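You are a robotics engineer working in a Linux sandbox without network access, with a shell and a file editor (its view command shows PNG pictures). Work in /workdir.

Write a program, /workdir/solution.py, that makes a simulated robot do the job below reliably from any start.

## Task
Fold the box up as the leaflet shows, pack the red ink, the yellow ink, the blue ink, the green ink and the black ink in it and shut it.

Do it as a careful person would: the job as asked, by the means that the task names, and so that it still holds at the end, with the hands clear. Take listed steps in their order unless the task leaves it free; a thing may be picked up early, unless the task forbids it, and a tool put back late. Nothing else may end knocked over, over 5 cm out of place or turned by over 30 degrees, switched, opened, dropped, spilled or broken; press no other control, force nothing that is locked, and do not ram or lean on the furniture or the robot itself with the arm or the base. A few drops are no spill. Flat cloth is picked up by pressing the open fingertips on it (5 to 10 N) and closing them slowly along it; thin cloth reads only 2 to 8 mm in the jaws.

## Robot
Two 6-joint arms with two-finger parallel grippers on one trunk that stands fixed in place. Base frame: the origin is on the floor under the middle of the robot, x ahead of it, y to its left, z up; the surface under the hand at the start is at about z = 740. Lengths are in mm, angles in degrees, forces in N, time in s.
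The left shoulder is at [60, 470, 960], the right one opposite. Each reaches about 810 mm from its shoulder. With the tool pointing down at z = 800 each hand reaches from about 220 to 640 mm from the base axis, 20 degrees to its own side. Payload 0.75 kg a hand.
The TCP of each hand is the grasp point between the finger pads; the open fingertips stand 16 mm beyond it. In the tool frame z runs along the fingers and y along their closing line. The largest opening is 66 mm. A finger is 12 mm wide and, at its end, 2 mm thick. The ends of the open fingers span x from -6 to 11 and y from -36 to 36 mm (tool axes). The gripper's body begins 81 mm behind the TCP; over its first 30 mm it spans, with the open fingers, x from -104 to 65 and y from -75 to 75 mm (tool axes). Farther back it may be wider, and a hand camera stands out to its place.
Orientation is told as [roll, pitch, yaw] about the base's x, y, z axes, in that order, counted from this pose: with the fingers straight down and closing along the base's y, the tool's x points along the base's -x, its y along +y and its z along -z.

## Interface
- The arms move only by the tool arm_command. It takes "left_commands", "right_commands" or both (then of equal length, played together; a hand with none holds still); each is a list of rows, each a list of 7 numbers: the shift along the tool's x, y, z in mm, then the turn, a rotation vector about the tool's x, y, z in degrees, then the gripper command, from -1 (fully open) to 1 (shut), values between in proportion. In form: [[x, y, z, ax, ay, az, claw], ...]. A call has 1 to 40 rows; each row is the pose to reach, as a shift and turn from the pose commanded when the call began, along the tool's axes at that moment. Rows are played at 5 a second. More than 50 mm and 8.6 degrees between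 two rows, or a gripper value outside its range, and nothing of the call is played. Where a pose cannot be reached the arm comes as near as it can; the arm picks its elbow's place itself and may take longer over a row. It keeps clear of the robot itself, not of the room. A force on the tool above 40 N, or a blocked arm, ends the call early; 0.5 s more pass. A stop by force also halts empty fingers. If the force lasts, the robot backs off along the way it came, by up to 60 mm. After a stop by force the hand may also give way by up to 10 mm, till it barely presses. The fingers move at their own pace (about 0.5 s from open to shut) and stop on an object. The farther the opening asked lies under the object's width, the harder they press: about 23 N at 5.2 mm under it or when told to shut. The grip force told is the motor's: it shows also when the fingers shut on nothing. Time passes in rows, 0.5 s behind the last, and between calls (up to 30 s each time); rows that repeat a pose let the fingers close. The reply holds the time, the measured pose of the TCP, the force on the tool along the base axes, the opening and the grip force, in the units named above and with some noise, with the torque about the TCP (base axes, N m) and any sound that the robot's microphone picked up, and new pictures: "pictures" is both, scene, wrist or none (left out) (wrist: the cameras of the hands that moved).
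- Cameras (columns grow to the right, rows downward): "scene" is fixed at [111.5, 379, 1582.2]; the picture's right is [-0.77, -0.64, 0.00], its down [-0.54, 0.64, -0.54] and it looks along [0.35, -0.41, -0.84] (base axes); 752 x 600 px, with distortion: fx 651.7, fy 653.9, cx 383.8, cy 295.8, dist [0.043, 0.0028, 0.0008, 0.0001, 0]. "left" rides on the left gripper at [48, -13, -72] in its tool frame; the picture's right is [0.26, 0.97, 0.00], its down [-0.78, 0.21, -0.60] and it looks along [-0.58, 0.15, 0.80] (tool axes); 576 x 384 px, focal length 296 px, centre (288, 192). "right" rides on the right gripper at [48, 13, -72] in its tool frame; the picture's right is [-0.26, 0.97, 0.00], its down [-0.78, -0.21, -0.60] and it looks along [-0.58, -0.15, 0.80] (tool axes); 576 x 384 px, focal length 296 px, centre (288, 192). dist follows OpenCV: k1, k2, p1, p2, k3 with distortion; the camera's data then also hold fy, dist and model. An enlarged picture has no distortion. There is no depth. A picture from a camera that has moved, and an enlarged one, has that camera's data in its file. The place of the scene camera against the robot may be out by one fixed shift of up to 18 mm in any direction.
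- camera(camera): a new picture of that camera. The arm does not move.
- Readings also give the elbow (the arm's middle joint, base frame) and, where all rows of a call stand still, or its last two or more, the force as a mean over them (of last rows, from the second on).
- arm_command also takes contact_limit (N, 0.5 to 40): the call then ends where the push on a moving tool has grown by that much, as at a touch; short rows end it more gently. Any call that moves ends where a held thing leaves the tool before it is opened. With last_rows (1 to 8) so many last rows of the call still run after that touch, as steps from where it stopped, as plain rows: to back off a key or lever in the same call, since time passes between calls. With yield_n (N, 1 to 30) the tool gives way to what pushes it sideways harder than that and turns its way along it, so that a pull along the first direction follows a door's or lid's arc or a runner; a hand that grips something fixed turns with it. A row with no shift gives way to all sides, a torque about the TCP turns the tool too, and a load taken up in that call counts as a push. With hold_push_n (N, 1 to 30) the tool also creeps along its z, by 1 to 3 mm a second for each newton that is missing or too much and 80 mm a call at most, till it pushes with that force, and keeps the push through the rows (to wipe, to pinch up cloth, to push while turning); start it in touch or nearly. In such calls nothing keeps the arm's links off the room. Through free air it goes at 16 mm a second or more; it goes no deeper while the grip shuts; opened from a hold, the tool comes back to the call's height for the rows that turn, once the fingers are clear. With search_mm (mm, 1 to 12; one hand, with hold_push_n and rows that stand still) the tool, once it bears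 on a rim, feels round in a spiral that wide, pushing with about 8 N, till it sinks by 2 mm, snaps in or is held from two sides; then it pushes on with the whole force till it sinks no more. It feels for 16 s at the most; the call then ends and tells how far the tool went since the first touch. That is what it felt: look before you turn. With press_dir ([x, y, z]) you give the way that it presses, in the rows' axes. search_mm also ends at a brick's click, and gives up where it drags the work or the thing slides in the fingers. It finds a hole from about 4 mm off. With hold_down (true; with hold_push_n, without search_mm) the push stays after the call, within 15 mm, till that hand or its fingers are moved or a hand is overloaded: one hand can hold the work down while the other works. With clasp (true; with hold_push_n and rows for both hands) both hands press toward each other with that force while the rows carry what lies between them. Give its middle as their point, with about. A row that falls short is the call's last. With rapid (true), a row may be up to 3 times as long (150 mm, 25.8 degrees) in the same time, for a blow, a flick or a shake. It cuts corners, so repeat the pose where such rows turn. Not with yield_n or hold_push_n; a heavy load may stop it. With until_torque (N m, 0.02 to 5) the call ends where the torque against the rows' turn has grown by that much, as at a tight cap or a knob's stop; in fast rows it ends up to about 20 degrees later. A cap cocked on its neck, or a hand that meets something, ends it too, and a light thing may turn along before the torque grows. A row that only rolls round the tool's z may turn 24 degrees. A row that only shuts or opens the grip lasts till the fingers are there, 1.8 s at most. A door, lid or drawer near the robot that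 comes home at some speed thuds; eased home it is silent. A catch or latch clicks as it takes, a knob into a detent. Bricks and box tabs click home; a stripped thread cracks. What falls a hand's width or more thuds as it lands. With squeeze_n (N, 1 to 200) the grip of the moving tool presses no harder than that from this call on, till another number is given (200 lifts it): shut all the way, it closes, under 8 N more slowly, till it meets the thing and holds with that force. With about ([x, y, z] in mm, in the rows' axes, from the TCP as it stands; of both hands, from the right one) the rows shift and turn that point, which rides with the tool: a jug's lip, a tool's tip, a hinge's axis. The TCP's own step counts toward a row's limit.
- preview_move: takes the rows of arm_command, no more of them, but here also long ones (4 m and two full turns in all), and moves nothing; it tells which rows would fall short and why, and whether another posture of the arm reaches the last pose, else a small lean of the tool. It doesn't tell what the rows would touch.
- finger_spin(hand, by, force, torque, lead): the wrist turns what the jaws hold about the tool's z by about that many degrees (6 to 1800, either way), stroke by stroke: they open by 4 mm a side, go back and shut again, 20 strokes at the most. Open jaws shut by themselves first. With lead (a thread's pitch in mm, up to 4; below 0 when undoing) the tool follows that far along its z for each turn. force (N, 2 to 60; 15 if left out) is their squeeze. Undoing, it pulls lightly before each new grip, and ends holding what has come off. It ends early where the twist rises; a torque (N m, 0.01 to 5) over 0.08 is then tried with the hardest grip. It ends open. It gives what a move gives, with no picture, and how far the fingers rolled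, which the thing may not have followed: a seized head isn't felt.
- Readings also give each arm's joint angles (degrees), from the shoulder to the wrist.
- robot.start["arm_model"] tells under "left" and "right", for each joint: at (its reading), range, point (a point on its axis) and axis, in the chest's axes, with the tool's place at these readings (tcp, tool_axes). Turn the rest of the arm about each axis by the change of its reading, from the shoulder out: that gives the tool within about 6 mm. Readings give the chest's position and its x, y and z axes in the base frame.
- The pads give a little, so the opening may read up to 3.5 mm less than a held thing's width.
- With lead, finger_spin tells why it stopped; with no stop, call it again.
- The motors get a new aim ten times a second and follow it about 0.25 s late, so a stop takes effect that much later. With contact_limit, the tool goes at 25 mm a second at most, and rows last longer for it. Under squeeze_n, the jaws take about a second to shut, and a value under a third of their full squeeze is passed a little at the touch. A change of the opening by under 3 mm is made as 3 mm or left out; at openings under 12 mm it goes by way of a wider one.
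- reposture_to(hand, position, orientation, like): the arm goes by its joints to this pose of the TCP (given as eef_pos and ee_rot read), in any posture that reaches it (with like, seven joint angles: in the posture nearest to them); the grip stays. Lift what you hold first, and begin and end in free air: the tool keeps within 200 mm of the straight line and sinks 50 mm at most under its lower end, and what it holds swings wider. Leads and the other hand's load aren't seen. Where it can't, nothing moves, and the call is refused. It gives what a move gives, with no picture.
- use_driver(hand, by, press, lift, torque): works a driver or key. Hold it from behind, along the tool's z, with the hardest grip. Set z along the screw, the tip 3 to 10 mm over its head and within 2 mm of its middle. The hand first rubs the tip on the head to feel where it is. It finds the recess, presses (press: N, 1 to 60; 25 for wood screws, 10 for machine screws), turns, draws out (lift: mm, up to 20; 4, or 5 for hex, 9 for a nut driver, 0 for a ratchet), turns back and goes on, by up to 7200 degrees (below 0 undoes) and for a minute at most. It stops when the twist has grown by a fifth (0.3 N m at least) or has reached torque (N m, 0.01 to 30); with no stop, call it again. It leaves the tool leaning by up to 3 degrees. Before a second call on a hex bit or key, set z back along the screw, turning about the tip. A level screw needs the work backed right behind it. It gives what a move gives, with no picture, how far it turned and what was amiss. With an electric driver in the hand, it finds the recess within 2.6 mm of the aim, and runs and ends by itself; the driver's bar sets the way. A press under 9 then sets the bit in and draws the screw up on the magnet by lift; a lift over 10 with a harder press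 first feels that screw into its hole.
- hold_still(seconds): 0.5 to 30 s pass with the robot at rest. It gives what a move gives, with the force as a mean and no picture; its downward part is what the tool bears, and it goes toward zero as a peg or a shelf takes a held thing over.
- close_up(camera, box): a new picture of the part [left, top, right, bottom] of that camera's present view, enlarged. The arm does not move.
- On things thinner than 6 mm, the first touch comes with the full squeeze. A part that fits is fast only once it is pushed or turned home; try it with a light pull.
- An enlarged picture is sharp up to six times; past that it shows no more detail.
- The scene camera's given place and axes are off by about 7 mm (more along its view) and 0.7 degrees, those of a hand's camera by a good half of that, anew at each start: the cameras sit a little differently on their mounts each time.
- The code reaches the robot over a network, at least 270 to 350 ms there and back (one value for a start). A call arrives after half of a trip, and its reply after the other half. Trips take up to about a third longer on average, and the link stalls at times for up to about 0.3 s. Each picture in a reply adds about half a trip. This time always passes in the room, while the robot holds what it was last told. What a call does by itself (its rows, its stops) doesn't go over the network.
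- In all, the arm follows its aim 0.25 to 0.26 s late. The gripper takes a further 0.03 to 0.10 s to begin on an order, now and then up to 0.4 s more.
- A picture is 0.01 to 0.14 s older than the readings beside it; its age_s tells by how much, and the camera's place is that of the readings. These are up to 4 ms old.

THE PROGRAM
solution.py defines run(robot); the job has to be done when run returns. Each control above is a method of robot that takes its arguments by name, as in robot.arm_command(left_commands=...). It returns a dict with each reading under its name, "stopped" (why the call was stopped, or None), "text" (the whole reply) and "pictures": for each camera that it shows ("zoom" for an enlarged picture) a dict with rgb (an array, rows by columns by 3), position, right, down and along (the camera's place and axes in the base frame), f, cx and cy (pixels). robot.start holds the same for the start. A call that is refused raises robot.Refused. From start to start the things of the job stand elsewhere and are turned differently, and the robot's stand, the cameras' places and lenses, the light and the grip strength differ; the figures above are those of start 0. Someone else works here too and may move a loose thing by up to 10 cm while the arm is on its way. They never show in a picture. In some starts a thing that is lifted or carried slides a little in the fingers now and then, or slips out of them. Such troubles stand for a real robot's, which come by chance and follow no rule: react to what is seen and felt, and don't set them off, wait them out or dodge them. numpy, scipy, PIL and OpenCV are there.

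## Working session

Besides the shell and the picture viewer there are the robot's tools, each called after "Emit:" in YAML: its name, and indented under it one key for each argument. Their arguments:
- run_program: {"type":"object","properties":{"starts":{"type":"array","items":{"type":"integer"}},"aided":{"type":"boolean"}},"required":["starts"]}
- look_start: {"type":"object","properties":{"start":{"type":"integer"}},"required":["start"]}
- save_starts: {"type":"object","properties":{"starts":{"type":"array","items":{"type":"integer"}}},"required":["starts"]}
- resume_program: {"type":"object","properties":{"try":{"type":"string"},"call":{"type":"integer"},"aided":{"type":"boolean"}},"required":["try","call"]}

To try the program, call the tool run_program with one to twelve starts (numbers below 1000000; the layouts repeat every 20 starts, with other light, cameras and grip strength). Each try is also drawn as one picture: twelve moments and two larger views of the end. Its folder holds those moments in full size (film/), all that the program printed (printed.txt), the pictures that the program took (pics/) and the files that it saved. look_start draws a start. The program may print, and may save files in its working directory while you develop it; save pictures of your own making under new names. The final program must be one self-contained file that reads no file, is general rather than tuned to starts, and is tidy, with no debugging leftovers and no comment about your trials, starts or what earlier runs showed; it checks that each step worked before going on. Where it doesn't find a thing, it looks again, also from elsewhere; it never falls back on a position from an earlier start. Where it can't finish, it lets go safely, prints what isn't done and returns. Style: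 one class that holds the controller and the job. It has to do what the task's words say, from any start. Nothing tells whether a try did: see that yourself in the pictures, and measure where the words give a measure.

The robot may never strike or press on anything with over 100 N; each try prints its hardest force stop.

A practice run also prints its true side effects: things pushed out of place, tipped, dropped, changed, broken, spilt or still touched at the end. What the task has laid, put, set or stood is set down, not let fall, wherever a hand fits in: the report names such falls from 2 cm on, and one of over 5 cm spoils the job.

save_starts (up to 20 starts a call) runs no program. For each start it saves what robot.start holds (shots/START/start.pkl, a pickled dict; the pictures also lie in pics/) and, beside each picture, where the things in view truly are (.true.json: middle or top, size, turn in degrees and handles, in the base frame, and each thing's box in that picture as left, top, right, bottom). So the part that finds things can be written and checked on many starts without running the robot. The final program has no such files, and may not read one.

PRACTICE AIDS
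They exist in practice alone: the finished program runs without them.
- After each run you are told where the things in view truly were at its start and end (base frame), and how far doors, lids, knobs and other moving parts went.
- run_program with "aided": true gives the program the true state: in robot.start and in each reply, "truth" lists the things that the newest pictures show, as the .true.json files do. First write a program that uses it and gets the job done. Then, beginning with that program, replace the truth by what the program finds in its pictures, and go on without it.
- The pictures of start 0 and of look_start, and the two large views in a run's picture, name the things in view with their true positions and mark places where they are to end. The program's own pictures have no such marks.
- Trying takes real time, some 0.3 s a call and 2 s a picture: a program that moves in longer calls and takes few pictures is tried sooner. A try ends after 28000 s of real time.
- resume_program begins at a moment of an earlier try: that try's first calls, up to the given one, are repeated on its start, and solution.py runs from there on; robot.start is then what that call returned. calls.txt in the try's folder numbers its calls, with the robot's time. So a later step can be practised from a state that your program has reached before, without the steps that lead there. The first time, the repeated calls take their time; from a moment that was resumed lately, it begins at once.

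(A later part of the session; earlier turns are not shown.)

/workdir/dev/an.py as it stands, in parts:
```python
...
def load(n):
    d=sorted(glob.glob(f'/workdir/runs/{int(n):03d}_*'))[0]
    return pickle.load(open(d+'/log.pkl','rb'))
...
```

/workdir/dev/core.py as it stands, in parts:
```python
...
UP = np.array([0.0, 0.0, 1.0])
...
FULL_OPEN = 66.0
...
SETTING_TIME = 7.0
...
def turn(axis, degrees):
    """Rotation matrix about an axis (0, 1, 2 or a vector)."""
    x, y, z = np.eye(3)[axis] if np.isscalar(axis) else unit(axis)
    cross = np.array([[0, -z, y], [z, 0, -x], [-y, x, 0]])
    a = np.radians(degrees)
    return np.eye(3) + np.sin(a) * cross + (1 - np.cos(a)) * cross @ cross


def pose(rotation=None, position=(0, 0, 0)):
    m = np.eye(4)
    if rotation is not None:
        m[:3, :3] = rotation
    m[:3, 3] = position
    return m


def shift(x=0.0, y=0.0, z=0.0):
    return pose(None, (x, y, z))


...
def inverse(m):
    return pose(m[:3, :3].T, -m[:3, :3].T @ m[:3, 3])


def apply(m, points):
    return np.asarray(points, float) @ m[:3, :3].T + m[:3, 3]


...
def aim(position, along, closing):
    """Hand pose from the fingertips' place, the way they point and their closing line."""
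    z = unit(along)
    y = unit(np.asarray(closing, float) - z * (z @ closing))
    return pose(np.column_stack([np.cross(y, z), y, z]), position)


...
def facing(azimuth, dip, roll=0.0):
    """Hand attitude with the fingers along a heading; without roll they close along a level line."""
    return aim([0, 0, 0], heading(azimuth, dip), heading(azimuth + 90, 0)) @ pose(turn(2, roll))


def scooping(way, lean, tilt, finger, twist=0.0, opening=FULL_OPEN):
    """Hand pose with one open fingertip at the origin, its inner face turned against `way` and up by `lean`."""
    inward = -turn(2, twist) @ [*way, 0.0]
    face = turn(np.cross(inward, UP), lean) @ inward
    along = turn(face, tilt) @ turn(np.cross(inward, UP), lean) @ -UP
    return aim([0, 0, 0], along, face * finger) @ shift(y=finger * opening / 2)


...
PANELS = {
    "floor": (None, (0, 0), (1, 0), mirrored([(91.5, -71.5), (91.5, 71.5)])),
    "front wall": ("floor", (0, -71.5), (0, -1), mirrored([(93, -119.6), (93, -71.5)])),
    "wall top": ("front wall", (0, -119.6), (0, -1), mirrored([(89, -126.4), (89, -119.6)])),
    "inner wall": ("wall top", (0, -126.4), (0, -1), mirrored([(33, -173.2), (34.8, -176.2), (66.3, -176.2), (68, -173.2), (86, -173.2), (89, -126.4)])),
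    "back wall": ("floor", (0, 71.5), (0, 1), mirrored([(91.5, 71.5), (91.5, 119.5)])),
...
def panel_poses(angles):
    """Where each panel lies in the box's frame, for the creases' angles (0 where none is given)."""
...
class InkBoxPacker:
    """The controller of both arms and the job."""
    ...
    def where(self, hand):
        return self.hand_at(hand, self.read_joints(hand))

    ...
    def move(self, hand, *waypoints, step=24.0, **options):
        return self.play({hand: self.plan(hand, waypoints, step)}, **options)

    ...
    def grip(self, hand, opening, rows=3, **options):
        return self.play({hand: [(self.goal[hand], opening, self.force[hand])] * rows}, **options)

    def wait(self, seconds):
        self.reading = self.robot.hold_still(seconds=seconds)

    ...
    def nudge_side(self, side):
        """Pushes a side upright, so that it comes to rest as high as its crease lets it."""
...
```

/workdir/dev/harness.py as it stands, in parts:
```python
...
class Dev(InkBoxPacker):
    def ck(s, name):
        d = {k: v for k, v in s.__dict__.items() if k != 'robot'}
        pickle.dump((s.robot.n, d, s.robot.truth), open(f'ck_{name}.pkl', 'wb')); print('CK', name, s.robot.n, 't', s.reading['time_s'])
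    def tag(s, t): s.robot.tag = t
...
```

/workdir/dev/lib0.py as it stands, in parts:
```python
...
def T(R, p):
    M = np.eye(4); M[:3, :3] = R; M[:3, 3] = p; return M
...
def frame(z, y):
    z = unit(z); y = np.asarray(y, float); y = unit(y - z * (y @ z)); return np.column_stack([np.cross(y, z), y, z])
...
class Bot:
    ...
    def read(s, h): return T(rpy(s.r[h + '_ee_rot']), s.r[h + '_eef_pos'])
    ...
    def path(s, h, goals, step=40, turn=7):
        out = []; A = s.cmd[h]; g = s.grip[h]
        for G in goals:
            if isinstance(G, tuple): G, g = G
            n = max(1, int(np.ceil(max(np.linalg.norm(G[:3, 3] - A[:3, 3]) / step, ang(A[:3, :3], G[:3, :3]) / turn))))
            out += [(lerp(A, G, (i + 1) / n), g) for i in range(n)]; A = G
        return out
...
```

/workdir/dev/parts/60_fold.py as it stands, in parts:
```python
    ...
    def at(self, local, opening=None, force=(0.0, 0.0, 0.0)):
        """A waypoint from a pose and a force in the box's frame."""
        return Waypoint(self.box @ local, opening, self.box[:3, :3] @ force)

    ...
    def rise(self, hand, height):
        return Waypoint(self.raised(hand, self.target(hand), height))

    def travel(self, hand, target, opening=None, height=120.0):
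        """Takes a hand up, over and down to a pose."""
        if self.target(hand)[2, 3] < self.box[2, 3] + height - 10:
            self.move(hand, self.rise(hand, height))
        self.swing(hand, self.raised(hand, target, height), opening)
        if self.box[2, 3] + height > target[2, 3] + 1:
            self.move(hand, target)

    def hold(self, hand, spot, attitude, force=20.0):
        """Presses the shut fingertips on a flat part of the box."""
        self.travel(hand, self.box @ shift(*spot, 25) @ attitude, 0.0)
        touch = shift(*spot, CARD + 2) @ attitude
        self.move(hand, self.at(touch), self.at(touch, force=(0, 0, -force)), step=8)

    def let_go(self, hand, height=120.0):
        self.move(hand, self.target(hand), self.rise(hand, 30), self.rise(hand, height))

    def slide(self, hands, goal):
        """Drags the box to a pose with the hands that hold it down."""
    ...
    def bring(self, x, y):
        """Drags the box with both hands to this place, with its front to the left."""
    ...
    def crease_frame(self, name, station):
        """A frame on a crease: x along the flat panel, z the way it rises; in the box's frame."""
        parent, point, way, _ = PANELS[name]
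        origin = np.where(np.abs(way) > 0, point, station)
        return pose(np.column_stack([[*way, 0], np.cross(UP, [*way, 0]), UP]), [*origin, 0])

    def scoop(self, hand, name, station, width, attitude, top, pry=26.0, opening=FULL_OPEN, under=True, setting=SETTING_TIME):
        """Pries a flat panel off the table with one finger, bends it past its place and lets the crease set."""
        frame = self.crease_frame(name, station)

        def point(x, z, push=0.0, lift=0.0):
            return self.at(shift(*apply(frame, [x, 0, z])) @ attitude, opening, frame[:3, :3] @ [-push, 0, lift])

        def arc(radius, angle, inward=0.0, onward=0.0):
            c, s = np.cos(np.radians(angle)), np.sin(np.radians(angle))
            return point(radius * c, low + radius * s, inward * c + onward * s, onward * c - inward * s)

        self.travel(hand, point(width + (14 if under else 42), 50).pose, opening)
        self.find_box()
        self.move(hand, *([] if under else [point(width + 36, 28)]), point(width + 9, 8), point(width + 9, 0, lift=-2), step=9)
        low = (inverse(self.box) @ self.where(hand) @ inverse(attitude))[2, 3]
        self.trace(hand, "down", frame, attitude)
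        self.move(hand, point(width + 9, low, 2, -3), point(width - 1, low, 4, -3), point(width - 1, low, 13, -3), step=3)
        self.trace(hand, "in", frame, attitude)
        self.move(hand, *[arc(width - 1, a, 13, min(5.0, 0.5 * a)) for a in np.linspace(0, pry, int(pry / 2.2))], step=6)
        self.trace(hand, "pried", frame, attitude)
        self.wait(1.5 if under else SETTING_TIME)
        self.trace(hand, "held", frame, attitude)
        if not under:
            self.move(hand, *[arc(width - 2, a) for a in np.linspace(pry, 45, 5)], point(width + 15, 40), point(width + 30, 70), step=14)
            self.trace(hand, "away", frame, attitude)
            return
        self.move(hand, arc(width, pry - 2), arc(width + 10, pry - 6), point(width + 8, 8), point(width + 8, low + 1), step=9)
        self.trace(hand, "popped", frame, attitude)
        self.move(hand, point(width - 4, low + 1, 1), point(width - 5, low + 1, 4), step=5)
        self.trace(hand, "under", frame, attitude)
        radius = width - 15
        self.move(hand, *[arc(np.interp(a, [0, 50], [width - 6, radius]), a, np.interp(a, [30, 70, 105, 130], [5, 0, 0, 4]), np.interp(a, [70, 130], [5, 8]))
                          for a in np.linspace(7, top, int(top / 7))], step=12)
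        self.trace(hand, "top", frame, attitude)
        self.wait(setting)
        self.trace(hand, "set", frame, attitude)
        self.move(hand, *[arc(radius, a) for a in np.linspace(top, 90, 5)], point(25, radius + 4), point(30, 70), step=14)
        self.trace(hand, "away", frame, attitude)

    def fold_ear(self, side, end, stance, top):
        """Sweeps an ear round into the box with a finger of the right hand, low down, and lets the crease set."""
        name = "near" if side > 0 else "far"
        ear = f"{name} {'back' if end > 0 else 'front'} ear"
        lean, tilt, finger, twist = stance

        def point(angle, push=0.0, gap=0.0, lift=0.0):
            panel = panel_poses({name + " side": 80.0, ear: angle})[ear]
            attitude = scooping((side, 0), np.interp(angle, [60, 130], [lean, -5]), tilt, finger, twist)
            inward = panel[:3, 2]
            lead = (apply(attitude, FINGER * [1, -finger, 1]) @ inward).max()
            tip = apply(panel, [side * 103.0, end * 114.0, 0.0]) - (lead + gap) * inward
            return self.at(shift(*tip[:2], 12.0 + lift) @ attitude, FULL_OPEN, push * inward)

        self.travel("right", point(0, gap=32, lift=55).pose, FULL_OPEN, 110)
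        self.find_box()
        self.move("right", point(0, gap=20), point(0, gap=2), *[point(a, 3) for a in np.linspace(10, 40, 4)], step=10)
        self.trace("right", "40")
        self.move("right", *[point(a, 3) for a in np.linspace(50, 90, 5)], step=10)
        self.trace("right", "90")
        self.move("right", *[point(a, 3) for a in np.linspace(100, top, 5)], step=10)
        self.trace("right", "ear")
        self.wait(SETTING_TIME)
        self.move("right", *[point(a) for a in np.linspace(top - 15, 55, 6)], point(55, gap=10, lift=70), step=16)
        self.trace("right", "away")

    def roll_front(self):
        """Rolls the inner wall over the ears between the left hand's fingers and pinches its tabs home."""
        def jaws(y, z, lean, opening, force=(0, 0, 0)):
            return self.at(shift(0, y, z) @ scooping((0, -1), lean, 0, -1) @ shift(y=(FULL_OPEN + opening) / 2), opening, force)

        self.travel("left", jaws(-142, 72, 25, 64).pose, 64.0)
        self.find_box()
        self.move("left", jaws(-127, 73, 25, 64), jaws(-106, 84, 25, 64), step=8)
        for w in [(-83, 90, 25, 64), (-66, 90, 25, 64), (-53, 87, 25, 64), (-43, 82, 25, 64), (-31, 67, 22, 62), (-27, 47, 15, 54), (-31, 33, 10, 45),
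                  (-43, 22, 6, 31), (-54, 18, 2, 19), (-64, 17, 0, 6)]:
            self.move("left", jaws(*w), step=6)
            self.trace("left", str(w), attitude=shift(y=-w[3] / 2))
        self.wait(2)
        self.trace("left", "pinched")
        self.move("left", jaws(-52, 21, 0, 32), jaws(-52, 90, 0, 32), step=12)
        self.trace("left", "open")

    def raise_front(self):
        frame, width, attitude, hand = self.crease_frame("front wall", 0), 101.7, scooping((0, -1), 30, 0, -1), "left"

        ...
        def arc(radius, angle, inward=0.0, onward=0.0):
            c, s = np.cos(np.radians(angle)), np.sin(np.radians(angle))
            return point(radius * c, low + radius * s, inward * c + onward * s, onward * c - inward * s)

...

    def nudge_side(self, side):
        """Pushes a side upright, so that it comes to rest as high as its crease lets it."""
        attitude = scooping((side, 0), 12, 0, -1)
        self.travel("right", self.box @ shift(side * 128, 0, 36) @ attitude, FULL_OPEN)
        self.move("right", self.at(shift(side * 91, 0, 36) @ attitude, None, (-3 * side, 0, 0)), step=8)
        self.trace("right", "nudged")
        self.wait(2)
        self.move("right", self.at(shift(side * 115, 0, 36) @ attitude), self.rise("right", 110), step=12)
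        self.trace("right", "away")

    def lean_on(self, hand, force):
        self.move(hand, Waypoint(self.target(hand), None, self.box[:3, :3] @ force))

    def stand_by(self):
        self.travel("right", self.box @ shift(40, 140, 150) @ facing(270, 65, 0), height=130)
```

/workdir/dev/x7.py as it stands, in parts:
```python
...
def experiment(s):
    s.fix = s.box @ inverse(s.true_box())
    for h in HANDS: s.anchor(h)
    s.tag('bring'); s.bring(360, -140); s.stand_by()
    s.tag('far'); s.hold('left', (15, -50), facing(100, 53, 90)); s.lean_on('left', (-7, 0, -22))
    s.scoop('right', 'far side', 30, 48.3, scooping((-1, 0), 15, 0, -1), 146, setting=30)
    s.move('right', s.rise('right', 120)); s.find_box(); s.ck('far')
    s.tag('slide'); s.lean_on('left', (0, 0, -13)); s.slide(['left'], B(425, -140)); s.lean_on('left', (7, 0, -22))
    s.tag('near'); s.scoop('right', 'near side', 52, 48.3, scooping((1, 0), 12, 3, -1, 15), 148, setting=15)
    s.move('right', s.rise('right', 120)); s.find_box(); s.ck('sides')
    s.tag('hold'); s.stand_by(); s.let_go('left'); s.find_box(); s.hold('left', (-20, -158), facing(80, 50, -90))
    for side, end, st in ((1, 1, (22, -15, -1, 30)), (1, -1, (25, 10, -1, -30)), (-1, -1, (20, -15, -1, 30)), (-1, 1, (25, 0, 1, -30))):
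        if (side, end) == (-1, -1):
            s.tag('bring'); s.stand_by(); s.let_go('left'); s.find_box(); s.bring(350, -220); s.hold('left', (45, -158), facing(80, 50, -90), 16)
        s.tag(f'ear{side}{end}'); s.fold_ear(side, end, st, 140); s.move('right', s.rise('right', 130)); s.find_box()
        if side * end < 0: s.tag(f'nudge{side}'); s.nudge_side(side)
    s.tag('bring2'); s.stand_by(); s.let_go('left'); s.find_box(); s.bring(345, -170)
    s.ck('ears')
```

```bash
cd /workdir/dev; python3 - <<'E'
s=open('parts/60_fold.py').read()
s=s.replace('name + " side": 80.0, ear: angle','name + " side": 78.0, ear: angle').replace("shift(*tip[:2], 12.0 + lift)","shift(*tip[:2], tip[2] + lift)")
open('parts/60_fold.py','w').write(s)
s=open('x7.py').read().split('\n')
i=[k for k,l in enumerate(s) if "s.tag('hold')" in l][0]
open('x9.py','w').write('\n'.join(s))
open('x7.py','w').write('\n'.join(s[:2]+s[i:]))
E
python3 build.py x7.py 29 sides && python3 geom.py
```

```text
resume 029_start11 call 104
hold llow=31
ear11 rplat=37
ear1-1 rplat=29 hands=23
nudge1 
bring rlow=37 llow=31
ear-1-1 hands=34
ear-11 
nudge-1 
bring2 rlow=37 llow=31
time 210
```

Emit:
resume_program:
  try: "029_start11"
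  call: 104
  aided: true

```text
start 11: the program ran to its end; ended at 307 s after 18 calls; force stops 1, the hardest at 40 N; side effects: inkbox inner is still touched; inkbox right back ear is still touched; picture: runs/030_start11/film.png
truly, at the start (base frame, mm): box middle [357.0, -140.0, 741.0], turned -172.0 degrees; red ink middle [418.0, 112.0, 750.0], turned 122.0 degrees; box inside top [357.0, -141.0, 743.0], turned -172.0 degrees; yellow ink middle [327.0, 200.0, 750.0], turned 66.0 degrees; blue ink middle [513.0, 68.0, 750.0], turned 91.0 degrees; green ink middle [403.0, 196.0, 750.0], turned -58.0 degrees; box front wall middle [343.0, -45.0, 741.0], turned to -0.0 degrees (shut 90.0, open 0.0); box wall top middle [339.0, -18.0, 741.0], turned to -0.0 degrees (shut 90.0, open 0.0); box inner wall middle [335.0, 9.0, 741.0], turned to 0.0 degrees (shut 90.0, open 0.0); box right front ear middle [229.0, -59.0, 741.0], turned to -0.0 degrees (shut 90.0, open 0.0); box right side middle [242.0, -156.0, 741.0], turned to 0.0 degrees (shut 90.0, open 0.0); box left front ear middle [457.0, -27.0, 741.0], turned to -0.0 degrees (shut 90.0, open 0.0); box left side middle [471.0, -123.0, 741.0], turned to 0.0 degrees (shut 90.0, open 0.0); box back wall middle [370.0, -234.0, 741.0], turned to -0.0 degrees (shut 90.0, open 0.0); box right back ear middle [256.0, -250.0, 741.0], turned to 0.0 degrees (shut 90.0, open 0.0); box left back ear middle [484.0, -218.0, 741.0], turned to 0.0 degrees (shut 90.0, open 0.0)
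truly, at the end (base frame, mm): box middle [437.0, -135.0, 741.0], turned -177.0 degrees; red ink middle [418.0, 112.0, 750.0], turned 122.0 degrees; box inside top [437.0, -136.0, 743.0], turned -177.0 degrees; yellow ink middle [327.0, 200.0, 750.0], turned 66.0 degrees; blue ink middle [513.0, 68.0, 750.0], turned 91.0 degrees; green ink middle [403.0, 196.0, 750.0], turned -58.0 degrees; box right back ear middle [374.0, -211.0, 767.0], turned to 80.3 degrees (shut 90.0, open 0.0); box inner wall middle [430.0, 15.0, 741.0], turned to 0.1 degrees (shut 90.0, open 0.0); box back wall middle [441.0, -230.0, 742.0], turned to 0.0 degrees (shut 90.0, open 0.0); box wall top middle [431.0, -12.0, 741.0], turned to -0.1 degrees (shut 90.0, open 0.0); box front wall middle [432.0, -39.0, 742.0], turned to 0.0 degrees (shut 90.0, open 0.0); box right side middle [344.0, -139.0, 766.0], turned to 86.8 degrees (shut 90.0, open 0.0); box left front ear middle [528.0, -33.0, 765.0], turned to -1.1 degrees (shut 90.0, open 0.0); box lid middle [446.0, -321.0, 742.0], turned to -0.0 degrees (shut 90.0, open 0.0); box left back ear middle [537.0, -225.0, 765.0], turned to -1.1 degrees (shut 90.0, open 0.0); box right front ear middle [339.0, -42.0, 765.0], turned to -0.5 degrees (shut 90.0, open 0.0)
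truly, parts that move: box front wall turns from 90 (shut) to 0 (open) degrees: -0 at the start, -0 to 2.2 on the way, 0 at the end; box wall top turns from 90 (shut) to 0 (open) degrees: -0 at the start, -0.2 to 0.1 on the way, -0.1 at the end; box inner wall turns from 90 (shut) to 0 (open) degrees: 0 at the start, 0 to 0.4 on the way, 0.1 at the end; box right front ear turns from 90 (shut) to 0 (open) degrees: -0 at the start, -8.6 to -0 on the way, -0.5 at the end; box right side turns from 90 (shut) to 0 (open) degrees: 0 at the start, 0 to 138.7 on the way, 86.8 at the end; box left front ear turns from 90 (shut) to 0 (open) degrees: -0 at the start, -4.2 to -0 on the way, -1.1 at the end; box left side turns from 90 (shut) to 0 (open) degrees: 0 at the start, 0 to 136.3 on the way, 80.2 at the end; box back wall turns from 90 (shut) to 0 (open) degrees: -0 at the start, -2.8 to 0.1 on the way, 0 at the end
120 40 [40 87 32] F [6 5 2] ls=80 rbe=43 rs=82 d(0 0 -0) 
121 90 [23 74 27] F [11 12  4] bw=-3 fw=2 rbe=79 rs=92 d(0 0 -0) 
   ! 122 ear11 ['stopped in row 4 (left hand): the force on the tool passed its limit at 40 N (the readings are from after the stop); the commanded pose is now the measured one']
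Traceback (most recent call last):
  File "solution.py", line 775, in run
    try: experiment(job)
         ~~~~~~~~~~^^^^^
  File "solution.py", line 800, in experiment
    s.tag(f'ear{side}{end}'); s.fold_ear(side, end, st, 140); s.move('right', s.rise('right', 130)); s.find_box()
                              ~~~~~~~~~~^^^^^^^^^^^^^^^^^^^^
  File "solution.py", line 655, in fold_ear
    self.move("right", *[point(a, 3) for a in np.linspace(100, top, 5)], step=10)
    ~~~~~~~~~^^^^^^^^^^^^^^^^^^^^^^^^^^^^^^^^^^^^^^^^^^^^^^^^^^^^^^^^^^^^^^^^^^^^
  File "solution.py", line 350, in move
    return self.play({hand: self.plan(hand, waypoints, step)}, **options)
           ~~~~~~~~~^^^^^^^^^^^^^^^^^^^^^^^^^^^^^^^^^^^^^^^^^^^^^^^^^^^^^
  File "solution.py", line 347, in play
    raise Stopped(self.reading["stopped"] or "a row fell short")
<run_path>.Stopped: stopped in row 4 (left hand): the force on the tool passed its limit at 40 N (the readings are from after the stop); the commanded pose is now the measured one

CK end 122 t 307.1
```

```bash
cd /workdir/dev; cat > con.py <<'E'
import sys; sys.path.insert(0,'/workdir/dev')
from geom import *
import an, pickle, glob
NAMES={'box front wall':'front wall','box wall top':'wall top','box inner wall':'inner wall','box back wall':'back wall','box lid':'lid','box lid flap':'flap'}
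for a,b in (('right','near'),('left','far')):
    NAMES.update({f'box {a} side':f'{b} side',f'box {a} front ear':f'{b} front ear',f'box {a} back ear':f'{b} back ear',f'box {a} lid wing':f'{b} wing'})
def state(run,n):
    d=sorted(glob.glob(f'/workdir/runs/{int(run):03d}_*'))[0]
    _,D,T0=pickle.load(open(d+'/ck_end.pkl','rb')); j=InkBoxPacker.__new__(InkBoxPacker); j.__dict__.update(D); T=dict(T0)
    for e in an.load(run):
        if e['n']<=n:
            for t in e.get('truth') or []: T[t['name']]=t
            if 'left_eef_pos' in e: j.reading=e
    B=j.fix@pose(turn(2,T['box']['yaw']),[*T['box']['centre'][:2],740])
    return j,B,{NAMES[k]:t['now'] for k,t in T.items() if k in NAMES}
def contacts(run,n,hand):
    j,B,A=state(run,n); P=panel_poses(A); o=j.reading[hand+'_opening']; M=inverse(B)@j.where(hand)
    pts=[]
    for s in(-1,1):
        for b in np.arange(0,70,1.5):
            for x in np.linspace(-4.8-.353*b,4.8+.246*b,7): pts+=[(x,s*(o/2+.095*b),-b),(x,s*(o/2+2.7+.296*b),-b)]
    pts=np.array(pts); W=apply(M,pts)
    for name,(_,_,_,poly) in PANELS.items():
        L=apply(inverse(P[name]),W); d=np.array([-cv2.pointPolygonTest(poly.astype(np.float32),(float(a),float(b)),True) for a,b in L[:,:2]])
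        dist=np.where(d>0,np.hypot(d,np.maximum(abs(L[:,2]-1.5)-1.5,0)),abs(L[:,2]-1.5)-1.5); i=dist.argmin()
        if dist[i]<5: print(n,name,'gap %.1f'%dist[i],'finger',pts[i].round(0),'box',W[i].round(0),'panel',L[i].round(0))
if __name__=='__main__':
    for n in sys.argv[3:]: contacts(sys.argv[1],int(n),sys.argv[2])
E
python3 con.py 30 right 120 121 122
```

```text
120 near back ear gap 0.2 finger [-5. 33. -0.] box [68. 97. 18.] panel [105. 107.  -0.]
121 near back ear gap 0.1 finger [-16.  36. -32.] box [69. 74. 46.] panel [137.  89.  -0.]
122 near back ear gap 0.2 finger [-20.  37. -42.] box [78. 71. 48.] panel [137.  84.  -0.]
```

```bash
cd /workdir/dev; python3 - <<'E'
s=open('parts/60_fold.py').read()
i=s.index('    def fold_ear'); j=s.index('    def roll_front')
s=s[:i]+'''    def fold_ear(self, side, end, finger, top=140.0):
        """Sweeps an ear round into the box with a fingertip of the right hand, low down, and lets the crease set."""
        name = "near" if side > 0 else "far"
        ear = f"{name} {'back' if end > 0 else 'front'} ear"
        opening = 34.0

        def point(angle, push=0.0, gap=0.0, lift=0.0):
            panel = panel_poses({name + " side": np.interp(angle, [0, 70], [82, 76]), ear: angle})[ear]
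            facing_panel = panel_poses({name + " side": 80.0, ear: np.clip(angle, 15, 125)})[ear]
            attitude = pose(facing_panel[:3, :3]) @ aim([0, 0, 0], [-side, 0, 0.1], [0, 0, finger]) @ shift(y=finger * opening / 2)
            tip = apply(panel, [side * 104.0, end * 112.0, -gap - 1.0])
            return self.at(shift(*tip + lift * UP) @ attitude, opening, push * panel[:3, 2])

        self.travel("right", point(0, gap=16, lift=55).pose, opening, 110)
        self.find_box()
        self.move("right", point(0, gap=16, lift=50), point(0, gap=12), point(0, gap=2), *[point(a, 3) for a in np.linspace(10, 40, 4)], step=10)
        self.trace("right", "40")
        self.move("right", *[point(a, 3) for a in np.linspace(50, 90, 5)], step=12)
        self.trace("right", "90")
        self.move("right", *[point(a, 3) for a in np.linspace(100, top, 5)], step=12)
        self.trace("right", "ear")
        self.wait(SETTING_TIME)
        self.move("right", *[point(a) for a in np.linspace(top - 15, 85, 4)], point(85, gap=14), point(85, gap=14, lift=60), step=16)
        self.trace("right", "away")

'''+s[j:]
open('parts/60_fold.py','w').write(s)
E
cat > x7.py <<'E'
def experiment(s):
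    s.tag('bring'); s.stand_by(); s.let_go('left'); s.find_box(); s.bring(375, -225); s.stand_by(); s.hold('left', (0, -160), facing(80, 45, -90), 16)
    for side in (1,-1):
      for end in (1,-1):
        for f in (1,-1):
            s.stand_by()
            s.tag(f'ear{side}{end}{f}')
            try: s.fold_ear(side, end, f); s.move('right', s.rise('right', 110))
            except OutOfReach as e: s.tag(f'ear{side}{end}{f} FAIL {e}'); s.grip('right', 30)
            s.tag('x')
E
python3 build.py x7.py 29 sides && python3 geom.py
```

```text
resume 029_start11 call 104
bring rlow=37 llow=21
ear111 rplat=0[92, 108, 16] rq5=12[92, 108, 16]
x hands=40
ear11-1 rplat=0[92, 108, 16] rq5=12[92, 108, 16]
ear1-11 FAIL the right hand cannot reach [ 279. -117.  850.] 
ear1-1-1 rplat=0[92, -108, 16] hands=6[56, -92, 23]
ear-111 
ear-11-1 
ear-11-1 FAIL the right hand cannot reach [ 425. -299.  766.] 
ear-1-11 hands=2[-63, -102, 21]
ear-1-11 FAIL the right hand cannot reach [ 445. -197.  762.] hands=38
ear-1-1-1 hands=22
time 242
```

```bash
cd /workdir/dev; cat > x7.py <<'E'
def experiment(s):
    for side, xy, hx in ((1, (425,-140), -55), (-1, (360,-210), 45)):
      s.tag('bring'); s.stand_by(); s.let_go('left'); s.find_box(); s.bring(*xy); s.stand_by(); s.hold('left', (hx, -160), facing(80, 47, -90), 16)
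      for end in (1,-1):
        for f in (1,-1):
            s.tag('x'); s.stand_by()
            s.tag(f'ear{side}{end}{f}')
            try: s.fold_ear(side, end, f); s.move('right', s.rise('right', 110))
            except OutOfReach as e: s.tag(f'ear{side}{end}{f} FAIL {e}'); s.grip('right', 30)
E
python3 build.py x7.py 29 sides && python3 geom.py
```

```text
resume 029_start11 call 104
bring rlow=37 lleaf=18[-55, -160, 5] llow=25
x 
ear111 
ear11-1 
ear1-11 FAIL the right hand cannot reach [330. -36. 850.] 
ear1-1-1 hands=37
ear-111 
ear-11-1 
ear-11-1 FAIL the right hand cannot reach [ 410. -284.  766.] 
ear-1-11 hands=6[-66, -104, 20]
ear-1-11 FAIL the right hand cannot reach [ 430. -182.  762.] 
ear-1-1-1 hands=25
time 258
```

```bash
cd /workdir/dev; cat > x7.py <<'E'
def experiment(s):
    s.tag('hold'); s.stand_by(); s.let_go('left'); s.find_box(); s.hold('left', (-30, -160), facing(80, 47, -90), 16)
    for side, end, st in ((1, 1, -1), (1, -1, -1), (-1, -1, -1), (-1, 1, 1)):
        if (side, end) == (-1, -1):
            s.tag('bring'); s.stand_by(); s.let_go('left'); s.find_box(); s.bring(360, -210); s.hold('left', (45, -160), facing(80, 47, -90), 16)
        s.tag(f'ear{side}{end}'); s.fold_ear(side, end, st); s.move('right', s.rise('right', 130)); s.find_box()
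        if side * end < 0: s.tag(f'nudge{side}'); s.nudge_side(side)
    s.tag('bring2'); s.stand_by(); s.let_go('left'); s.find_box(); s.bring(345, -170)
    s.ck('ears')
E
python3 build.py x7.py 29 sides && python3 geom.py
```

```text
resume 029_start11 call 104
hold lleaf=41 llow=25
ear11 
ear1-1 hands=20[51, -81, 25]
nudge1 
bring rlow=37 lleaf=41 llow=25
ear-1-1 hands=25
ear-11 
nudge-1 
bring2 rlow=37 llow=25
time 219
```

Emit:
resume_program:
  try: "029_start11"
  call: 104
  aided: true

```text
start 11: the program ran to its end; ended at 536 s after 128 calls; force stops 0; side effects: none; picture: runs/031_start11/film.png
truly, at the start (base frame, mm): box middle [357.0, -140.0, 741.0], turned -172.0 degrees; red ink middle [418.0, 112.0, 750.0], turned 122.0 degrees; box inside top [357.0, -141.0, 743.0], turned -172.0 degrees; yellow ink middle [327.0, 200.0, 750.0], turned 66.0 degrees; blue ink middle [513.0, 68.0, 750.0], turned 91.0 degrees; green ink middle [403.0, 196.0, 750.0], turned -58.0 degrees; box front wall middle [343.0, -45.0, 741.0], turned to -0.0 degrees (shut 90.0, open 0.0); box wall top middle [339.0, -18.0, 741.0], turned to -0.0 degrees (shut 90.0, open 0.0); box inner wall middle [335.0, 9.0, 741.0], turned to 0.0 degrees (shut 90.0, open 0.0); box right front ear middle [229.0, -59.0, 741.0], turned to -0.0 degrees (shut 90.0, open 0.0); box right side middle [242.0, -156.0, 741.0], turned to 0.0 degrees (shut 90.0, open 0.0); box left front ear middle [457.0, -27.0, 741.0], turned to -0.0 degrees (shut 90.0, open 0.0); box left side middle [471.0, -123.0, 741.0], turned to 0.0 degrees (shut 90.0, open 0.0); box back wall middle [370.0, -234.0, 741.0], turned to -0.0 degrees (shut 90.0, open 0.0); box right back ear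 middle [256.0, -250.0, 741.0], turned to 0.0 degrees (shut 90.0, open 0.0); box left back ear middle [484.0, -218.0, 741.0], turned to 0.0 degrees (shut 90.0, open 0.0)
truly, at the end (base frame, mm): box middle [347.0, -177.0, 742.0], turned -180.0 degrees; red ink middle [418.0, 112.0, 750.0], turned 122.0 degrees; box inside top [347.0, -179.0, 743.0], turned -180.0 degrees; yellow ink middle [327.0, 200.0, 750.0], turned 66.0 degrees; blue ink middle [513.0, 68.0, 750.0], turned 91.0 degrees; black ink middle [572.0, 154.0, 750.0], turned 37.0 degrees; box inner wall middle [347.0, -27.0, 741.0], turned to 0.1 degrees (shut 90.0, open 0.0); box right back ear middle [279.0, -249.0, 769.0], turned to 83.0 degrees (shut 90.0, open 0.0); box back wall middle [347.0, -273.0, 742.0], turned to -0.0 degrees (shut 90.0, open 0.0); box wall top middle [347.0, -54.0, 742.0], turned to -0.1 degrees (shut 90.0, open 0.0); box left back ear middle [416.0, -248.0, 769.0], turned to 83.6 degrees (shut 90.0, open 0.0); box lid middle [347.0, -363.0, 742.0], turned to 0.0 degrees (shut 90.0, open 0.0); box front wall middle [347.0, -81.0, 742.0], turned to 0.0 degrees (shut 90.0, open 0.0); box right front ear middle [281.0, -106.0, 769.0], turned to 84.2 degrees (shut 90.0, open 0.0); box left front ear middle [413.0, -105.0, 770.0], turned to 83.7 degrees (shut 90.0, open 0.0); box right lid wing middle [242.0, -366.0, 742.0], turned to 0.8 degrees (shut 90.0, open 0.0)
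truly, parts that move: box front wall turns from 90 (shut) to 0 (open) degrees: -0 at the start, -0.2 to 0.2 on the way, 0 at the end; box wall top turns from 90 (shut) to 0 (open) degrees: -0 at the start, -0.3 to -0 on the way, -0.1 at the end; box inner wall turns from 90 (shut) to 0 (open) degrees: 0 at the start, 0 to 0.4 on the way, 0.1 at the end; box right front ear turns from 90 (shut) to 0 (open) degrees: -0 at the start, -0.5 to 143.4 on the way, 84.2 at the end; box right side turns from 90 (shut) to 0 (open) degrees: 0 at the start, 0 to 92 on the way, 82.5 at the end; box left front ear turns from 90 (shut) to 0 (open) degrees: -0 at the start, -1.1 to 142.4 on the way, 83.7 at the end; box left side turns from 90 (shut) to 0 (open) degrees: 0 at the start, 0 to 92 on the way, 81.6 at the end; box back wall turns from 90 (shut) to 0 (open) degrees: -0 at the start, -0.7 to -0 on the way, -0 at the end
120 40 [54 91 24] F [7 4 3] ls=80 rbe=41 rs=82 d(0 0 -0) op34/0
121 90 [51 51 27] F [5 7 1] rbe=92 rs=78 d(0 0 -0) op34/0
122 ear [75 21 21] F [4 7 3] rbe=140 rs=67 d(0 0 -0) op34/0
124 away [53 71 85] F [ 1 -1 -6] rbe=84 d(0 0 -0) op34/0
136 40 [ 54 -91  22] F [6 8 2] rfe=40 rs=79 d(0 0 -0) op34/0
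137 90 [ 52 -53  24] F [ -7 -11  -5] rfe=91 rs=76 d(0 0 -0) op34/0
138 ear [ 76 -22  20] F [-7 -9 -4] rfe=143 rs=68 d(0 0 -0) op34/0
140 away [ 53 -71  84] F [ 0 -1 -5] rfe=85 rs=71 d(0 0 -0) op34/0
148 nudged [59  0 43] F [10  7  3] rs=92 d(0 0 -0) 
150 away [ 60  -1 108] F [ 1 -1 -7] rs=83 d(0 0 -0) 
181 40 [-55 -93  21] F [-14 -12  -4] lfe=39 d(0 0 -0) op34/0
182 90 [-53 -52  25] F [-7 -7 -3] lfe=91 ls=76 d(0 0 -0) op34/1
183 ear [-77 -22  22] F [ 3  1 -2] lfe=141 ls=66 d(0 0 -0) op34/0
185 away [-51 -71  84] F [ 0  0 -5] lfe=84 ls=70 d(0 0 -0) op34/0
197 40 [-56  92  22] F [-10  -2  -4] lbe=40 ls=75 d(0 0 -0) op34/0
198 90 [-53  52  26] F [ 1  2 -4] lbe=92 ls=73 d(0 0 -0) op34/0
199 ear [-77  22  22] F [8 6 3] lbe=141 ls=66 d(0 0 -0) op34/0
201 away [-51  72  84] F [ 0  0 -5] lbe=84 ls=69 d(-1 -0 -0) op34/0
209 nudged [-59   0  43] F [-11  -6  -3] ls=92 d(0 0 -0) 
211 away [-61  -1 109] F [-11  -6  -3] ls=82 d(1 0 -0) 
CK ears 232 t 534.1
CK end 232 t 534.1
```

```bash
cd /workdir/dev; python3 - <<'E'
s=open('parts/60_fold.py').read()
i=s.index('    def roll_front'); j=s.index('    def nudge_side')
s=s[:i]+'''    def roll_front(self):
        """Rolls the inner wall over the ears between the left hand's fingers and pinches its tabs home."""
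        def jaws(y, z, lean, opening, way=0.0, force=0.0):
            push = force * np.array([0, np.sin(np.radians(way)), np.cos(np.radians(way))])
            return self.at(shift(0, y, z) @ scooping((0, -1), lean, 0, -1) @ shift(y=(FULL_OPEN + opening) / 2), opening, push)

        self.travel("left", jaws(-145, 72, 25, 64).pose, 64.0)
        self.find_box()
        self.move("left", jaws(-127, 73, 25, 64), jaws(-106, 84, 25, 64, 70, 2), step=8)
        for w in [(-83, 90, 25, 64, 85, 3), (-66, 90, 25, 64, 100, 4), (-53, 87, 25, 64, 115, 5), (-43, 82, 25, 64, 130, 6), (-31, 67, 22, 62, 155, 6),
                  (-27, 47, 15, 54, 185, 8), (-31, 33, 10, 46, 200, 9), (-43, 22, 6, 31, 200, 8), (-54, 18, 2, 19, 190, 6), (-64, 17, 0, 6, 180, 6)]:
            self.move("left", jaws(*w), step=6)
            self.trace("left", str(w[:2]), attitude=shift(y=-w[3] / 2))
        self.wait(2)
        self.trace("left", "pinched")
        self.move("left", jaws(-52, 21, 0, 32), jaws(-52, 90, 0, 32), step=12)
        self.trace("left", "open")

'''+s[j:]
s=s.replace("arc(width - 1, a, 13, min(5.0, 0.5 * a))","arc(width - 1, a, 13, min(lever, 0.5 * a))")
s=s.replace("np.interp(a, [70, 130], [5, 8]))","lever * np.interp(a, [70, 130], [1, 1.6]))")
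s=s.replace("        frame = self.crease_frame(name, station)\n\n        def point(x, z, push","        frame, lever = self.crease_frame(name, station), 2.0 + 150.0 / width\n\n        def point(x, z, push")
s=s.replace("point(25, radius + 4), point(30, 70), step=14)","point(0.8 * radius, radius + 4), point(0.9 * radius, radius + 37), step=14)")
open('parts/60_fold.py','w').write(s)
E
cat > x7.py <<'E'
def experiment(s):
    s.tag('F1'); s.hold('right', (0, 20), facing(270, 48, 90), 18); s.lean_on('right', (0, -5, -18))
    s.scoop('left', 'front wall', 0, 101.7, scooping((0, -1), 17, 0, -1), 90, 36); s.ck('F1')
    s.tag('drag'); s.move('left', s.rise('left', 130)); s.lean_on('right', (0, 0, -12))
    s.slide(['right'], pose(turn(2, 180), [340, -100, 740])); s.lean_on('right', (0, -4, -18)); s.ck('F2')
    s.tag('F3'); s.roll_front()
    s.ck('F3'); s.find_box()
E
python3 build.py x7.py 31 ears && python3 geom.py
```

```text
resume 031_start11 call 232
F1 Traceback (most recent call last):
  File "/workdir/dev/geom.py", line 75, in dry
    try: ns['experiment'](j)
         ~~~~~~~~~~~~~~~~^^^
  File "<string>", line 767, in experiment
  File "<string>", line 627, in scoop
  File "<string>", line 350, in move
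  File "<string>", line 297, in plan
  File "<string>", line 258, in joints_for
sol.OutOfReach: the left hand cannot reach [ 349. -124.  836.]

F1 rlow=27
time 31
```

```bash
cd /workdir/dev; python3 - <<'E'
s=open('parts/60_fold.py').read()
s=s.replace("under=True, setting=SETTING_TIME):","under=True, setting=SETTING_TIME, sway=0.0):")
s=s.replace('''        def point(x, z, push=0.0, lift=0.0):
            return self.at(shift(*apply(frame, [x, 0, z])) @ attitude, opening, frame[:3, :3] @ [-push, 0, lift])
''','''        def point(x, z, push=0.0, lift=0.0):
            leaning = turn(frame[:3, 1], sway * np.clip((z - 60.0) / 25.0, 0, 1))
            return self.at(pose(leaning, apply(frame, [x, 0, z])) @ attitude, opening, frame[:3, :3] @ [-push, 0, lift])
''')
open('parts/60_fold.py','w').write(s)
E
sed -i 's/-1), 90, 36)/-1), 88, 36, sway=18)/' x7.py; python3 build.py x7.py 31 ears && python3 geom.py
```

```text
resume 031_start11 call 232
F1 rlow=27 hands=44
drag rlow=27
F3 hands=21
time 76
```

Emit:
resume_program:
  try: "031_start11"
  call: 232
  aided: true

```text
start 11: the program ran to its end; ended at 623 s after 47 calls; force stops 0; side effects: inkbox is still touched; inkbox inner is still touched; picture: runs/032_start11/film.png
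truly, at the start (base frame, mm): box middle [357.0, -140.0, 741.0], turned -172.0 degrees; red ink middle [418.0, 112.0, 750.0], turned 122.0 degrees; box inside top [357.0, -141.0, 743.0], turned -172.0 degrees; yellow ink middle [327.0, 200.0, 750.0], turned 66.0 degrees; blue ink middle [513.0, 68.0, 750.0], turned 91.0 degrees; green ink middle [403.0, 196.0, 750.0], turned -58.0 degrees; box front wall middle [343.0, -45.0, 741.0], turned to -0.0 degrees (shut 90.0, open 0.0); box wall top middle [339.0, -18.0, 741.0], turned to -0.0 degrees (shut 90.0, open 0.0); box inner wall middle [335.0, 9.0, 741.0], turned to 0.0 degrees (shut 90.0, open 0.0); box right front ear middle [229.0, -59.0, 741.0], turned to -0.0 degrees (shut 90.0, open 0.0); box right side middle [242.0, -156.0, 741.0], turned to 0.0 degrees (shut 90.0, open 0.0); box left front ear middle [457.0, -27.0, 741.0], turned to -0.0 degrees (shut 90.0, open 0.0); box left side middle [471.0, -123.0, 741.0], turned to 0.0 degrees (shut 90.0, open 0.0); box back wall middle [370.0, -234.0, 741.0], turned to -0.0 degrees (shut 90.0, open 0.0); box right back ear middle [256.0, -250.0, 741.0], turned to 0.0 degrees (shut 90.0, open 0.0); box left back ear middle [484.0, -218.0, 741.0], turned to 0.0 degrees (shut 90.0, open 0.0)
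truly, at the end (base frame, mm): box middle [339.0, -100.0, 741.0], turned -180.0 degrees; red ink middle [418.0, 112.0, 750.0], turned 122.0 degrees; box inside top [339.0, -102.0, 743.0], turned -180.0 degrees; yellow ink middle [327.0, 200.0, 750.0], turned 66.0 degrees; blue ink middle [513.0, 68.0, 750.0], turned 91.0 degrees; green ink middle [403.0, 196.0, 750.0], turned -58.0 degrees; black ink middle [572.0, 154.0, 750.0], turned 37.0 degrees; box inner wall middle [339.0, -17.0, 819.0], turned to 6.0 degrees (shut 90.0, open 0.0); box wall top middle [339.0, -17.0, 792.0], turned to 7.0 degrees (shut 90.0, open 0.0); box back wall middle [339.0, -196.0, 742.0], turned to 0.3 degrees (shut 90.0, open 0.0); box front wall middle [339.0, -23.0, 765.0], turned to 76.9 degrees (shut 90.0, open 0.0); box left back ear middle [409.0, -171.0, 770.0], turned to 83.3 degrees (shut 90.0, open 0.0); box right back ear middle [270.0, -171.0, 770.0], turned to 82.8 degrees (shut 90.0, open 0.0); box left front ear middle [407.0, -30.0, 771.0], turned to 86.3 degrees (shut 90.0, open 0.0); box left side middle [436.0, -100.0, 765.0], turned to 78.7 degrees (shut 90.0, open 0.0); box right front ear middle [272.0, -30.0, 770.0], turned to 86.6 degrees (shut 90.0, open 0.0)
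truly, parts that move: box front wall turns from 90 (shut) to 0 (open) degrees: -0 at the start, -0.2 to 84.1 on the way, 76.9 at the end; box wall top turns from 90 (shut) to 0 (open) degrees: -0 at the start, -1.6 to 19.9 on the way, 7 at the end; box inner wall turns from 90 (shut) to 0 (open) degrees: 0 at the start, -1.4 to 15.9 on the way, 6 at the end; box right front ear turns from 90 (shut) to 0 (open) degrees: -0 at the start, -0.5 to 143.4 on the way, 86.6 at the end; box right side turns from 90 (shut) to 0 (open) degrees: 0 at the start, 0 to 92 on the way, 81.2 at the end; box left front ear turns from 90 (shut) to 0 (open) degrees: -0 at the start, -1.1 to 142.4 on the way, 86.3 at the end; box left side turns from 90 (shut) to 0 (open) degrees: 0 at the start, 0 to 92 on the way, 78.7 at the end; box back wall turns from 90 (shut) to 0 (open) degrees: -0 at the start, -0.7 to 0.3 on the way, 0.3 at the end
243 down [111   1   1] F [9 5 9] lbe=84 lfe=84 ls=82 rbe=83 rfe=84 rs=82 d(0 0 -0) 
244 in [102   0   2] F [25  9  2]  d(0 0 -0) 
245 pried [74  8 59] F [12  7  1] fw=3 wt=-2 d(0 0 -0) 
246 held [74  8 59] F [11  6  1]  d(0 0 -0) 
247 popped [109   1   2] F [ 0 -1  3]  d(-1 -1 -0) 
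248 under [101   1   1] F [23 11  6]  d(-1 -1 -0) 
249 top [ 4  3 90] F [16  7  2] fw=82 iw=8 lfe=88 rfe=88 wt=10 d(-2 1 -1) 
250 set [ 2  3 89] F [7 4 1]  d(-2 0 -1) 
251 away [ 78   5 122] F [-10  -6  -3] fw=47 iw=3 lfe=84 rfe=85 wt=5 d(-2 0 -1) 
CK F1 251 t 583.9
CK F2 256 t 593.3
264 (-83, 90) [  -1 -136   69] F [ 6 -9  5] fw=71 iw=15 ls=80 wt=19 d(0 0 -0) op66/0
265 (-66, 90) [   1 -122   64] F [ 6 -9  1] fw=49 iw=4 wt=6 d(0 0 -0) op66/0
266 (-53, 87) [   2 -109   59] F [  5 -10   1] fw=55 d(0 0 -0) op66/0
267 (-43, 82) [   2 -102   50] F [  6 -11   2] fw=58 d(0 0 -0) op66/0
268 (-31, 67) [  2 -92  35] F [  6 -11   2] fw=62 d(0 0 -0) op63/1
269 (-27, 47) [  2 -88  18] F [  6 -12   2]  d(0 0 -0) op54/0
270 (-31, 33) [  2 -87   9] F [  7 -13   2] iw=6 wt=8 d(0 0 -0) op46/1
271 (-43, 22) [  1 -81  11] F [  8 -15   8] fw=73 iw=2 wt=5 d(0 0 -0) op32/2
272 (-54, 18) [  1 -77  12] F [  8 -17   7] fw=80 lfe=87 rfe=87 wt=3 d(0 0 -0) op20/2
273 (-64, 17) [  0 -75  12] F [ 10 -19   9] fw=84 wt=0 d(0 0 -0) op7/5
274 pinched [  0 -72  12] F [  8 -15   9]  d(0 0 -0) op7/5
275 open [ -1 -70  86] F [-1  0 -6] fw=77 iw=6 wt=7 d(0 0 -0) op32/0
CK F3 275 t 619.8
CK end 279 t 621.1
```

```bash
cd /workdir/dev; python3 - <<'E'
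s=open('parts/60_fold.py').read()
i=s.index('    def roll_front'); j=s.index('    def nudge_side')
s=s[:i]+'''    def roll_front(self):
        """Rolls the inner wall over the ears between the left hand's fingers and pinches its tabs home."""
        def jaws(wall, top, inner, lean, opening, push, gap=0.0):
            panel = panel_poses({"front wall": wall, "wall top": top, "inner wall": inner})["inner wall"]
            tip = apply(panel, [0, -150.0, -gap])
            return self.at(shift(*tip) @ scooping((0, -1), lean, 0, -1, 0, opening) @ shift(y=opening), opening, push * panel[:3, 2])

        self.travel("left", jaws(42, 0, 0, 40, 30, 0, 16).pose, 30.0)
        self.find_box()
        self.move("left", jaws(48, 4, 3, 40, 30, 0, 6), jaws(60, 9, 7, 36, 30, 2, 3), step=8)
        for w in [(70, 15, 12, 32, 32, 3, 3), (80, 22, 17, 28, 36, 4, 3), (88, 30, 24, 25, 40, 5, 2), (91, 45, 40, 25, 42, 7, 1), (91, 60, 55, 18, 36, 8),
                  (90, 75, 70, 9, 25, 8), (90, 85, 80, 3, 16, 6), (90, 90, 90, 0, 4, 0, 3)]:
            self.move("left", jaws(*w), step=6)
            self.trace("left", str(w[:3]) + str((inverse(self.box) @ jaws(*w).pose @ shift(y=-w[4] / 2))[1:3, 3]), attitude=shift(y=w[4] / 2))
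        self.wait(2)
        self.trace("left", "pinched")
        self.move("left", jaws(90, 90, 90, 0, 30, 0, 10), step=12)
        self.trace("left", "open")
        self.move("left", self.rise("left", 120))

'''+s[j:]
open('parts/60_fold.py','w').write(s)
E
cat > x7.py <<'E'
def experiment(s):
    s.tag('F3'); s.roll_front()
    s.ck('F3'); s.find_box()
E
python3 build.py x7.py 32 F2 && python3 geom.py; python3 - <<'E'
import sys; sys.path.insert(0,'/workdir/dev')
from core import *
np.set_printoptions(precision=1,suppress=True)
for o in (30,):
    M=scooping((0,-1),25,0,-1,0,o)@shift(y=o); print(apply(M,[0,o/2,0]),apply(M,[0,-o/2,0]))
E
```

```text
resume 032_start11 call 256
F3 hands=14[0, -62, 26]
time 23
[  0.  -27.2 -12.7] [0. 0. 0.]
```

Emit:
resume_program:
  try: "032_start11"
  call: 256
  aided: true

```text
start 11: the program ran to its end; ended at 622 s after 22 calls; force stops 0; side effects: inkbox is still touched; picture: runs/033_start11/film.png
truly, at the start (base frame, mm): box middle [357.0, -140.0, 741.0], turned -172.0 degrees; red ink middle [418.0, 112.0, 750.0], turned 122.0 degrees; box inside top [357.0, -141.0, 743.0], turned -172.0 degrees; yellow ink middle [327.0, 200.0, 750.0], turned 66.0 degrees; blue ink middle [513.0, 68.0, 750.0], turned 91.0 degrees; green ink middle [403.0, 196.0, 750.0], turned -58.0 degrees; box front wall middle [343.0, -45.0, 741.0], turned to -0.0 degrees (shut 90.0, open 0.0); box wall top middle [339.0, -18.0, 741.0], turned to -0.0 degrees (shut 90.0, open 0.0); box inner wall middle [335.0, 9.0, 741.0], turned to 0.0 degrees (shut 90.0, open 0.0); box right front ear middle [229.0, -59.0, 741.0], turned to -0.0 degrees (shut 90.0, open 0.0); box right side middle [242.0, -156.0, 741.0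], turned to 0.0 degrees (shut 90.0, open 0.0); box left front ear middle [457.0, -27.0, 741.0], turned to -0.0 degrees (shut 90.0, open 0.0); box left side middle [471.0, -123.0, 741.0], turned to 0.0 degrees (shut 90.0, open 0.0); box back wall middle [370.0, -234.0, 741.0], turned to -0.0 degrees (shut 90.0, open 0.0); box right back ear middle [256.0, -250.0, 741.0], turned to 0.0 degrees (shut 90.0, open 0.0); box left back ear middle [484.0, -218.0, 741.0], turned to 0.0 degrees (shut 90.0, open 0.0)
truly, at the end (base frame, mm): box middle [339.0, -100.0, 741.0], turned -180.0 degrees; red ink middle [418.0, 112.0, 750.0], turned 122.0 degrees; box inside top [339.0, -101.0, 743.0], turned -180.0 degrees; yellow ink middle [327.0, 200.0, 750.0], turned 66.0 degrees; blue ink middle [513.0, 68.0, 750.0], turned 91.0 degrees; green ink middle [403.0, 196.0, 750.0], turned -58.0 degrees; black ink middle [572.0, 154.0, 750.0], turned 37.0 degrees; box back wall middle [339.0, -196.0, 742.0], turned to 0.3 degrees (shut 90.0, open 0.0); box left back ear middle [409.0, -171.0, 770.0], turned to 83.3 degrees (shut 90.0, open 0.0); box right back ear middle [270.0, -171.0, 770.0], turned to 82.8 degrees (shut 90.0, open 0.0); box inner wall middle [339.0, 19.0, 804.0], turned to 3.1 degrees (shut 90.0, open 0.0); box left side middle [435.0, -100.0, 765.0], turned to 78.9 degrees (shut 90.0, open 0.0); box wall top middle [339.0, 5.0, 781.0], turned to 4.5 degrees (shut 90.0, open 0.0); box right side middle [244.0, -100.0, 765.0], turned to 80.4 degrees (shut 90.0, open 0.0); box front wall middle [339.0, -13.0, 760.0], turned to 50.3 degrees (shut 90.0, open 0.0); box left front ear middle [407.0, -28.0, 771.0], turned to 84.0 degrees (shut 90.0, open 0.0)
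truly, parts that move: box front wall turns from 90 (shut) to 0 (open) degrees: -0 at the start, -0 to 90.6 on the way, 50.3 at the end; box wall top turns from 90 (shut) to 0 (open) degrees: -0 at the start, -1.6 to 9.9 on the way, 4.5 at the end; box inner wall turns from 90 (shut) to 0 (open) degrees: 0 at the start, -1.4 to 7.5 on the way, 3.1 at the end; box right front ear turns from 90 (shut) to 0 (open) degrees: -0 at the start, -0 to 90.9 on the way, 86.2 at the end; box right side turns from 90 (shut) to 0 (open) degrees: 0 at the start, 0 to 82.4 on the way, 80.4 at the end; box left front ear turns from 90 (shut) to 0 (open) degrees: -0 at the start, -0 to 90.8 on the way, 84 at the end; box left side turns from 90 (shut) to 0 (open) degrees: 0 at the start, 0 to 81.5 on the way, 78.9 at the end; box back wall turns from 90 (shut) to 0 (open) degrees: -0 at the start, -0 to 0.3 on the way, 0.3 at the end
264 (70, 15, 12)[-90.1  77.4] [  0 -89  78] F [ 6 -8  2] fw=53 iw=2 lbe=83 lfe=83 ls=80 rbe=83 rfe=84 rs=82 wt=4 d(0 0 -0) op33/0
265 (80, 22, 17)[-70.9  78.3] [  0 -71  75] F [  6 -10   1] fw=62 d(0 0 -0) op36/1
266 (88, 30, 24)[-53.5  72.9] [  2 -56  67] F [  7 -10   1] fw=70 lfe=85 d(0 0 -0) op39/0
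267 (91, 45, 40)[-42.4  58.5] [  1 -49  45] F [  5 -11   4] fw=64 d(0 0 -0) op43/1
268 (91, 60, 55)[-42.8  43.9] [  1 -53  28] F [  7 -12   4] fw=62 d(0 0 -0) op35/1
269 (90, 75, 70)[-50.2  32.9] [ -2 -61  19] F [  8 -14   2] fw=68 iw=4 wt=6 d(0 0 -0) op25/0
270 (90, 85, 80)[-57.2  27.8] [ -3 -66  18] F [  9 -15   1] fw=76 rfe=86 d(0 0 -0) op17/1
271 (90, 90, 90)[-60.2  26. ] [ -3 -69  18] F [ 10 -24   0] fw=91 lfe=91 rfe=91 d(0 0 -0) op5/4
272 pinched [ -3 -71  18] F [  8 -21   0]  d(0 0 -0) op5/4
273 open [ -1 -70  23] F [-10  18  -5] fw=75 lfe=86 rfe=86 d(0 0 -0) op30/1
CK F3 274 t 619.5
CK end 278 t 620.8
```

```bash
cd /workdir/dev; python3 - <<'E'
s=open('parts/60_fold.py').read()
s=s.replace('self.travel("left", jaws(42, 0, 0, 40, 30, 0, 16).pose, 30.0)','self.travel("left", self.box @ shift(0, -40, 6) @ inverse(self.box) @ jaws(48, 4, 3, 40, 30, 0, 6).pose, 30.0)')
open('parts/60_fold.py','w').write(s)
E
python3 build.py x7.py 32 F2 && python3 geom.py
```

```text
resume 032_start11 call 256
F3 hands=14[0, -62, 26]
time 23
```

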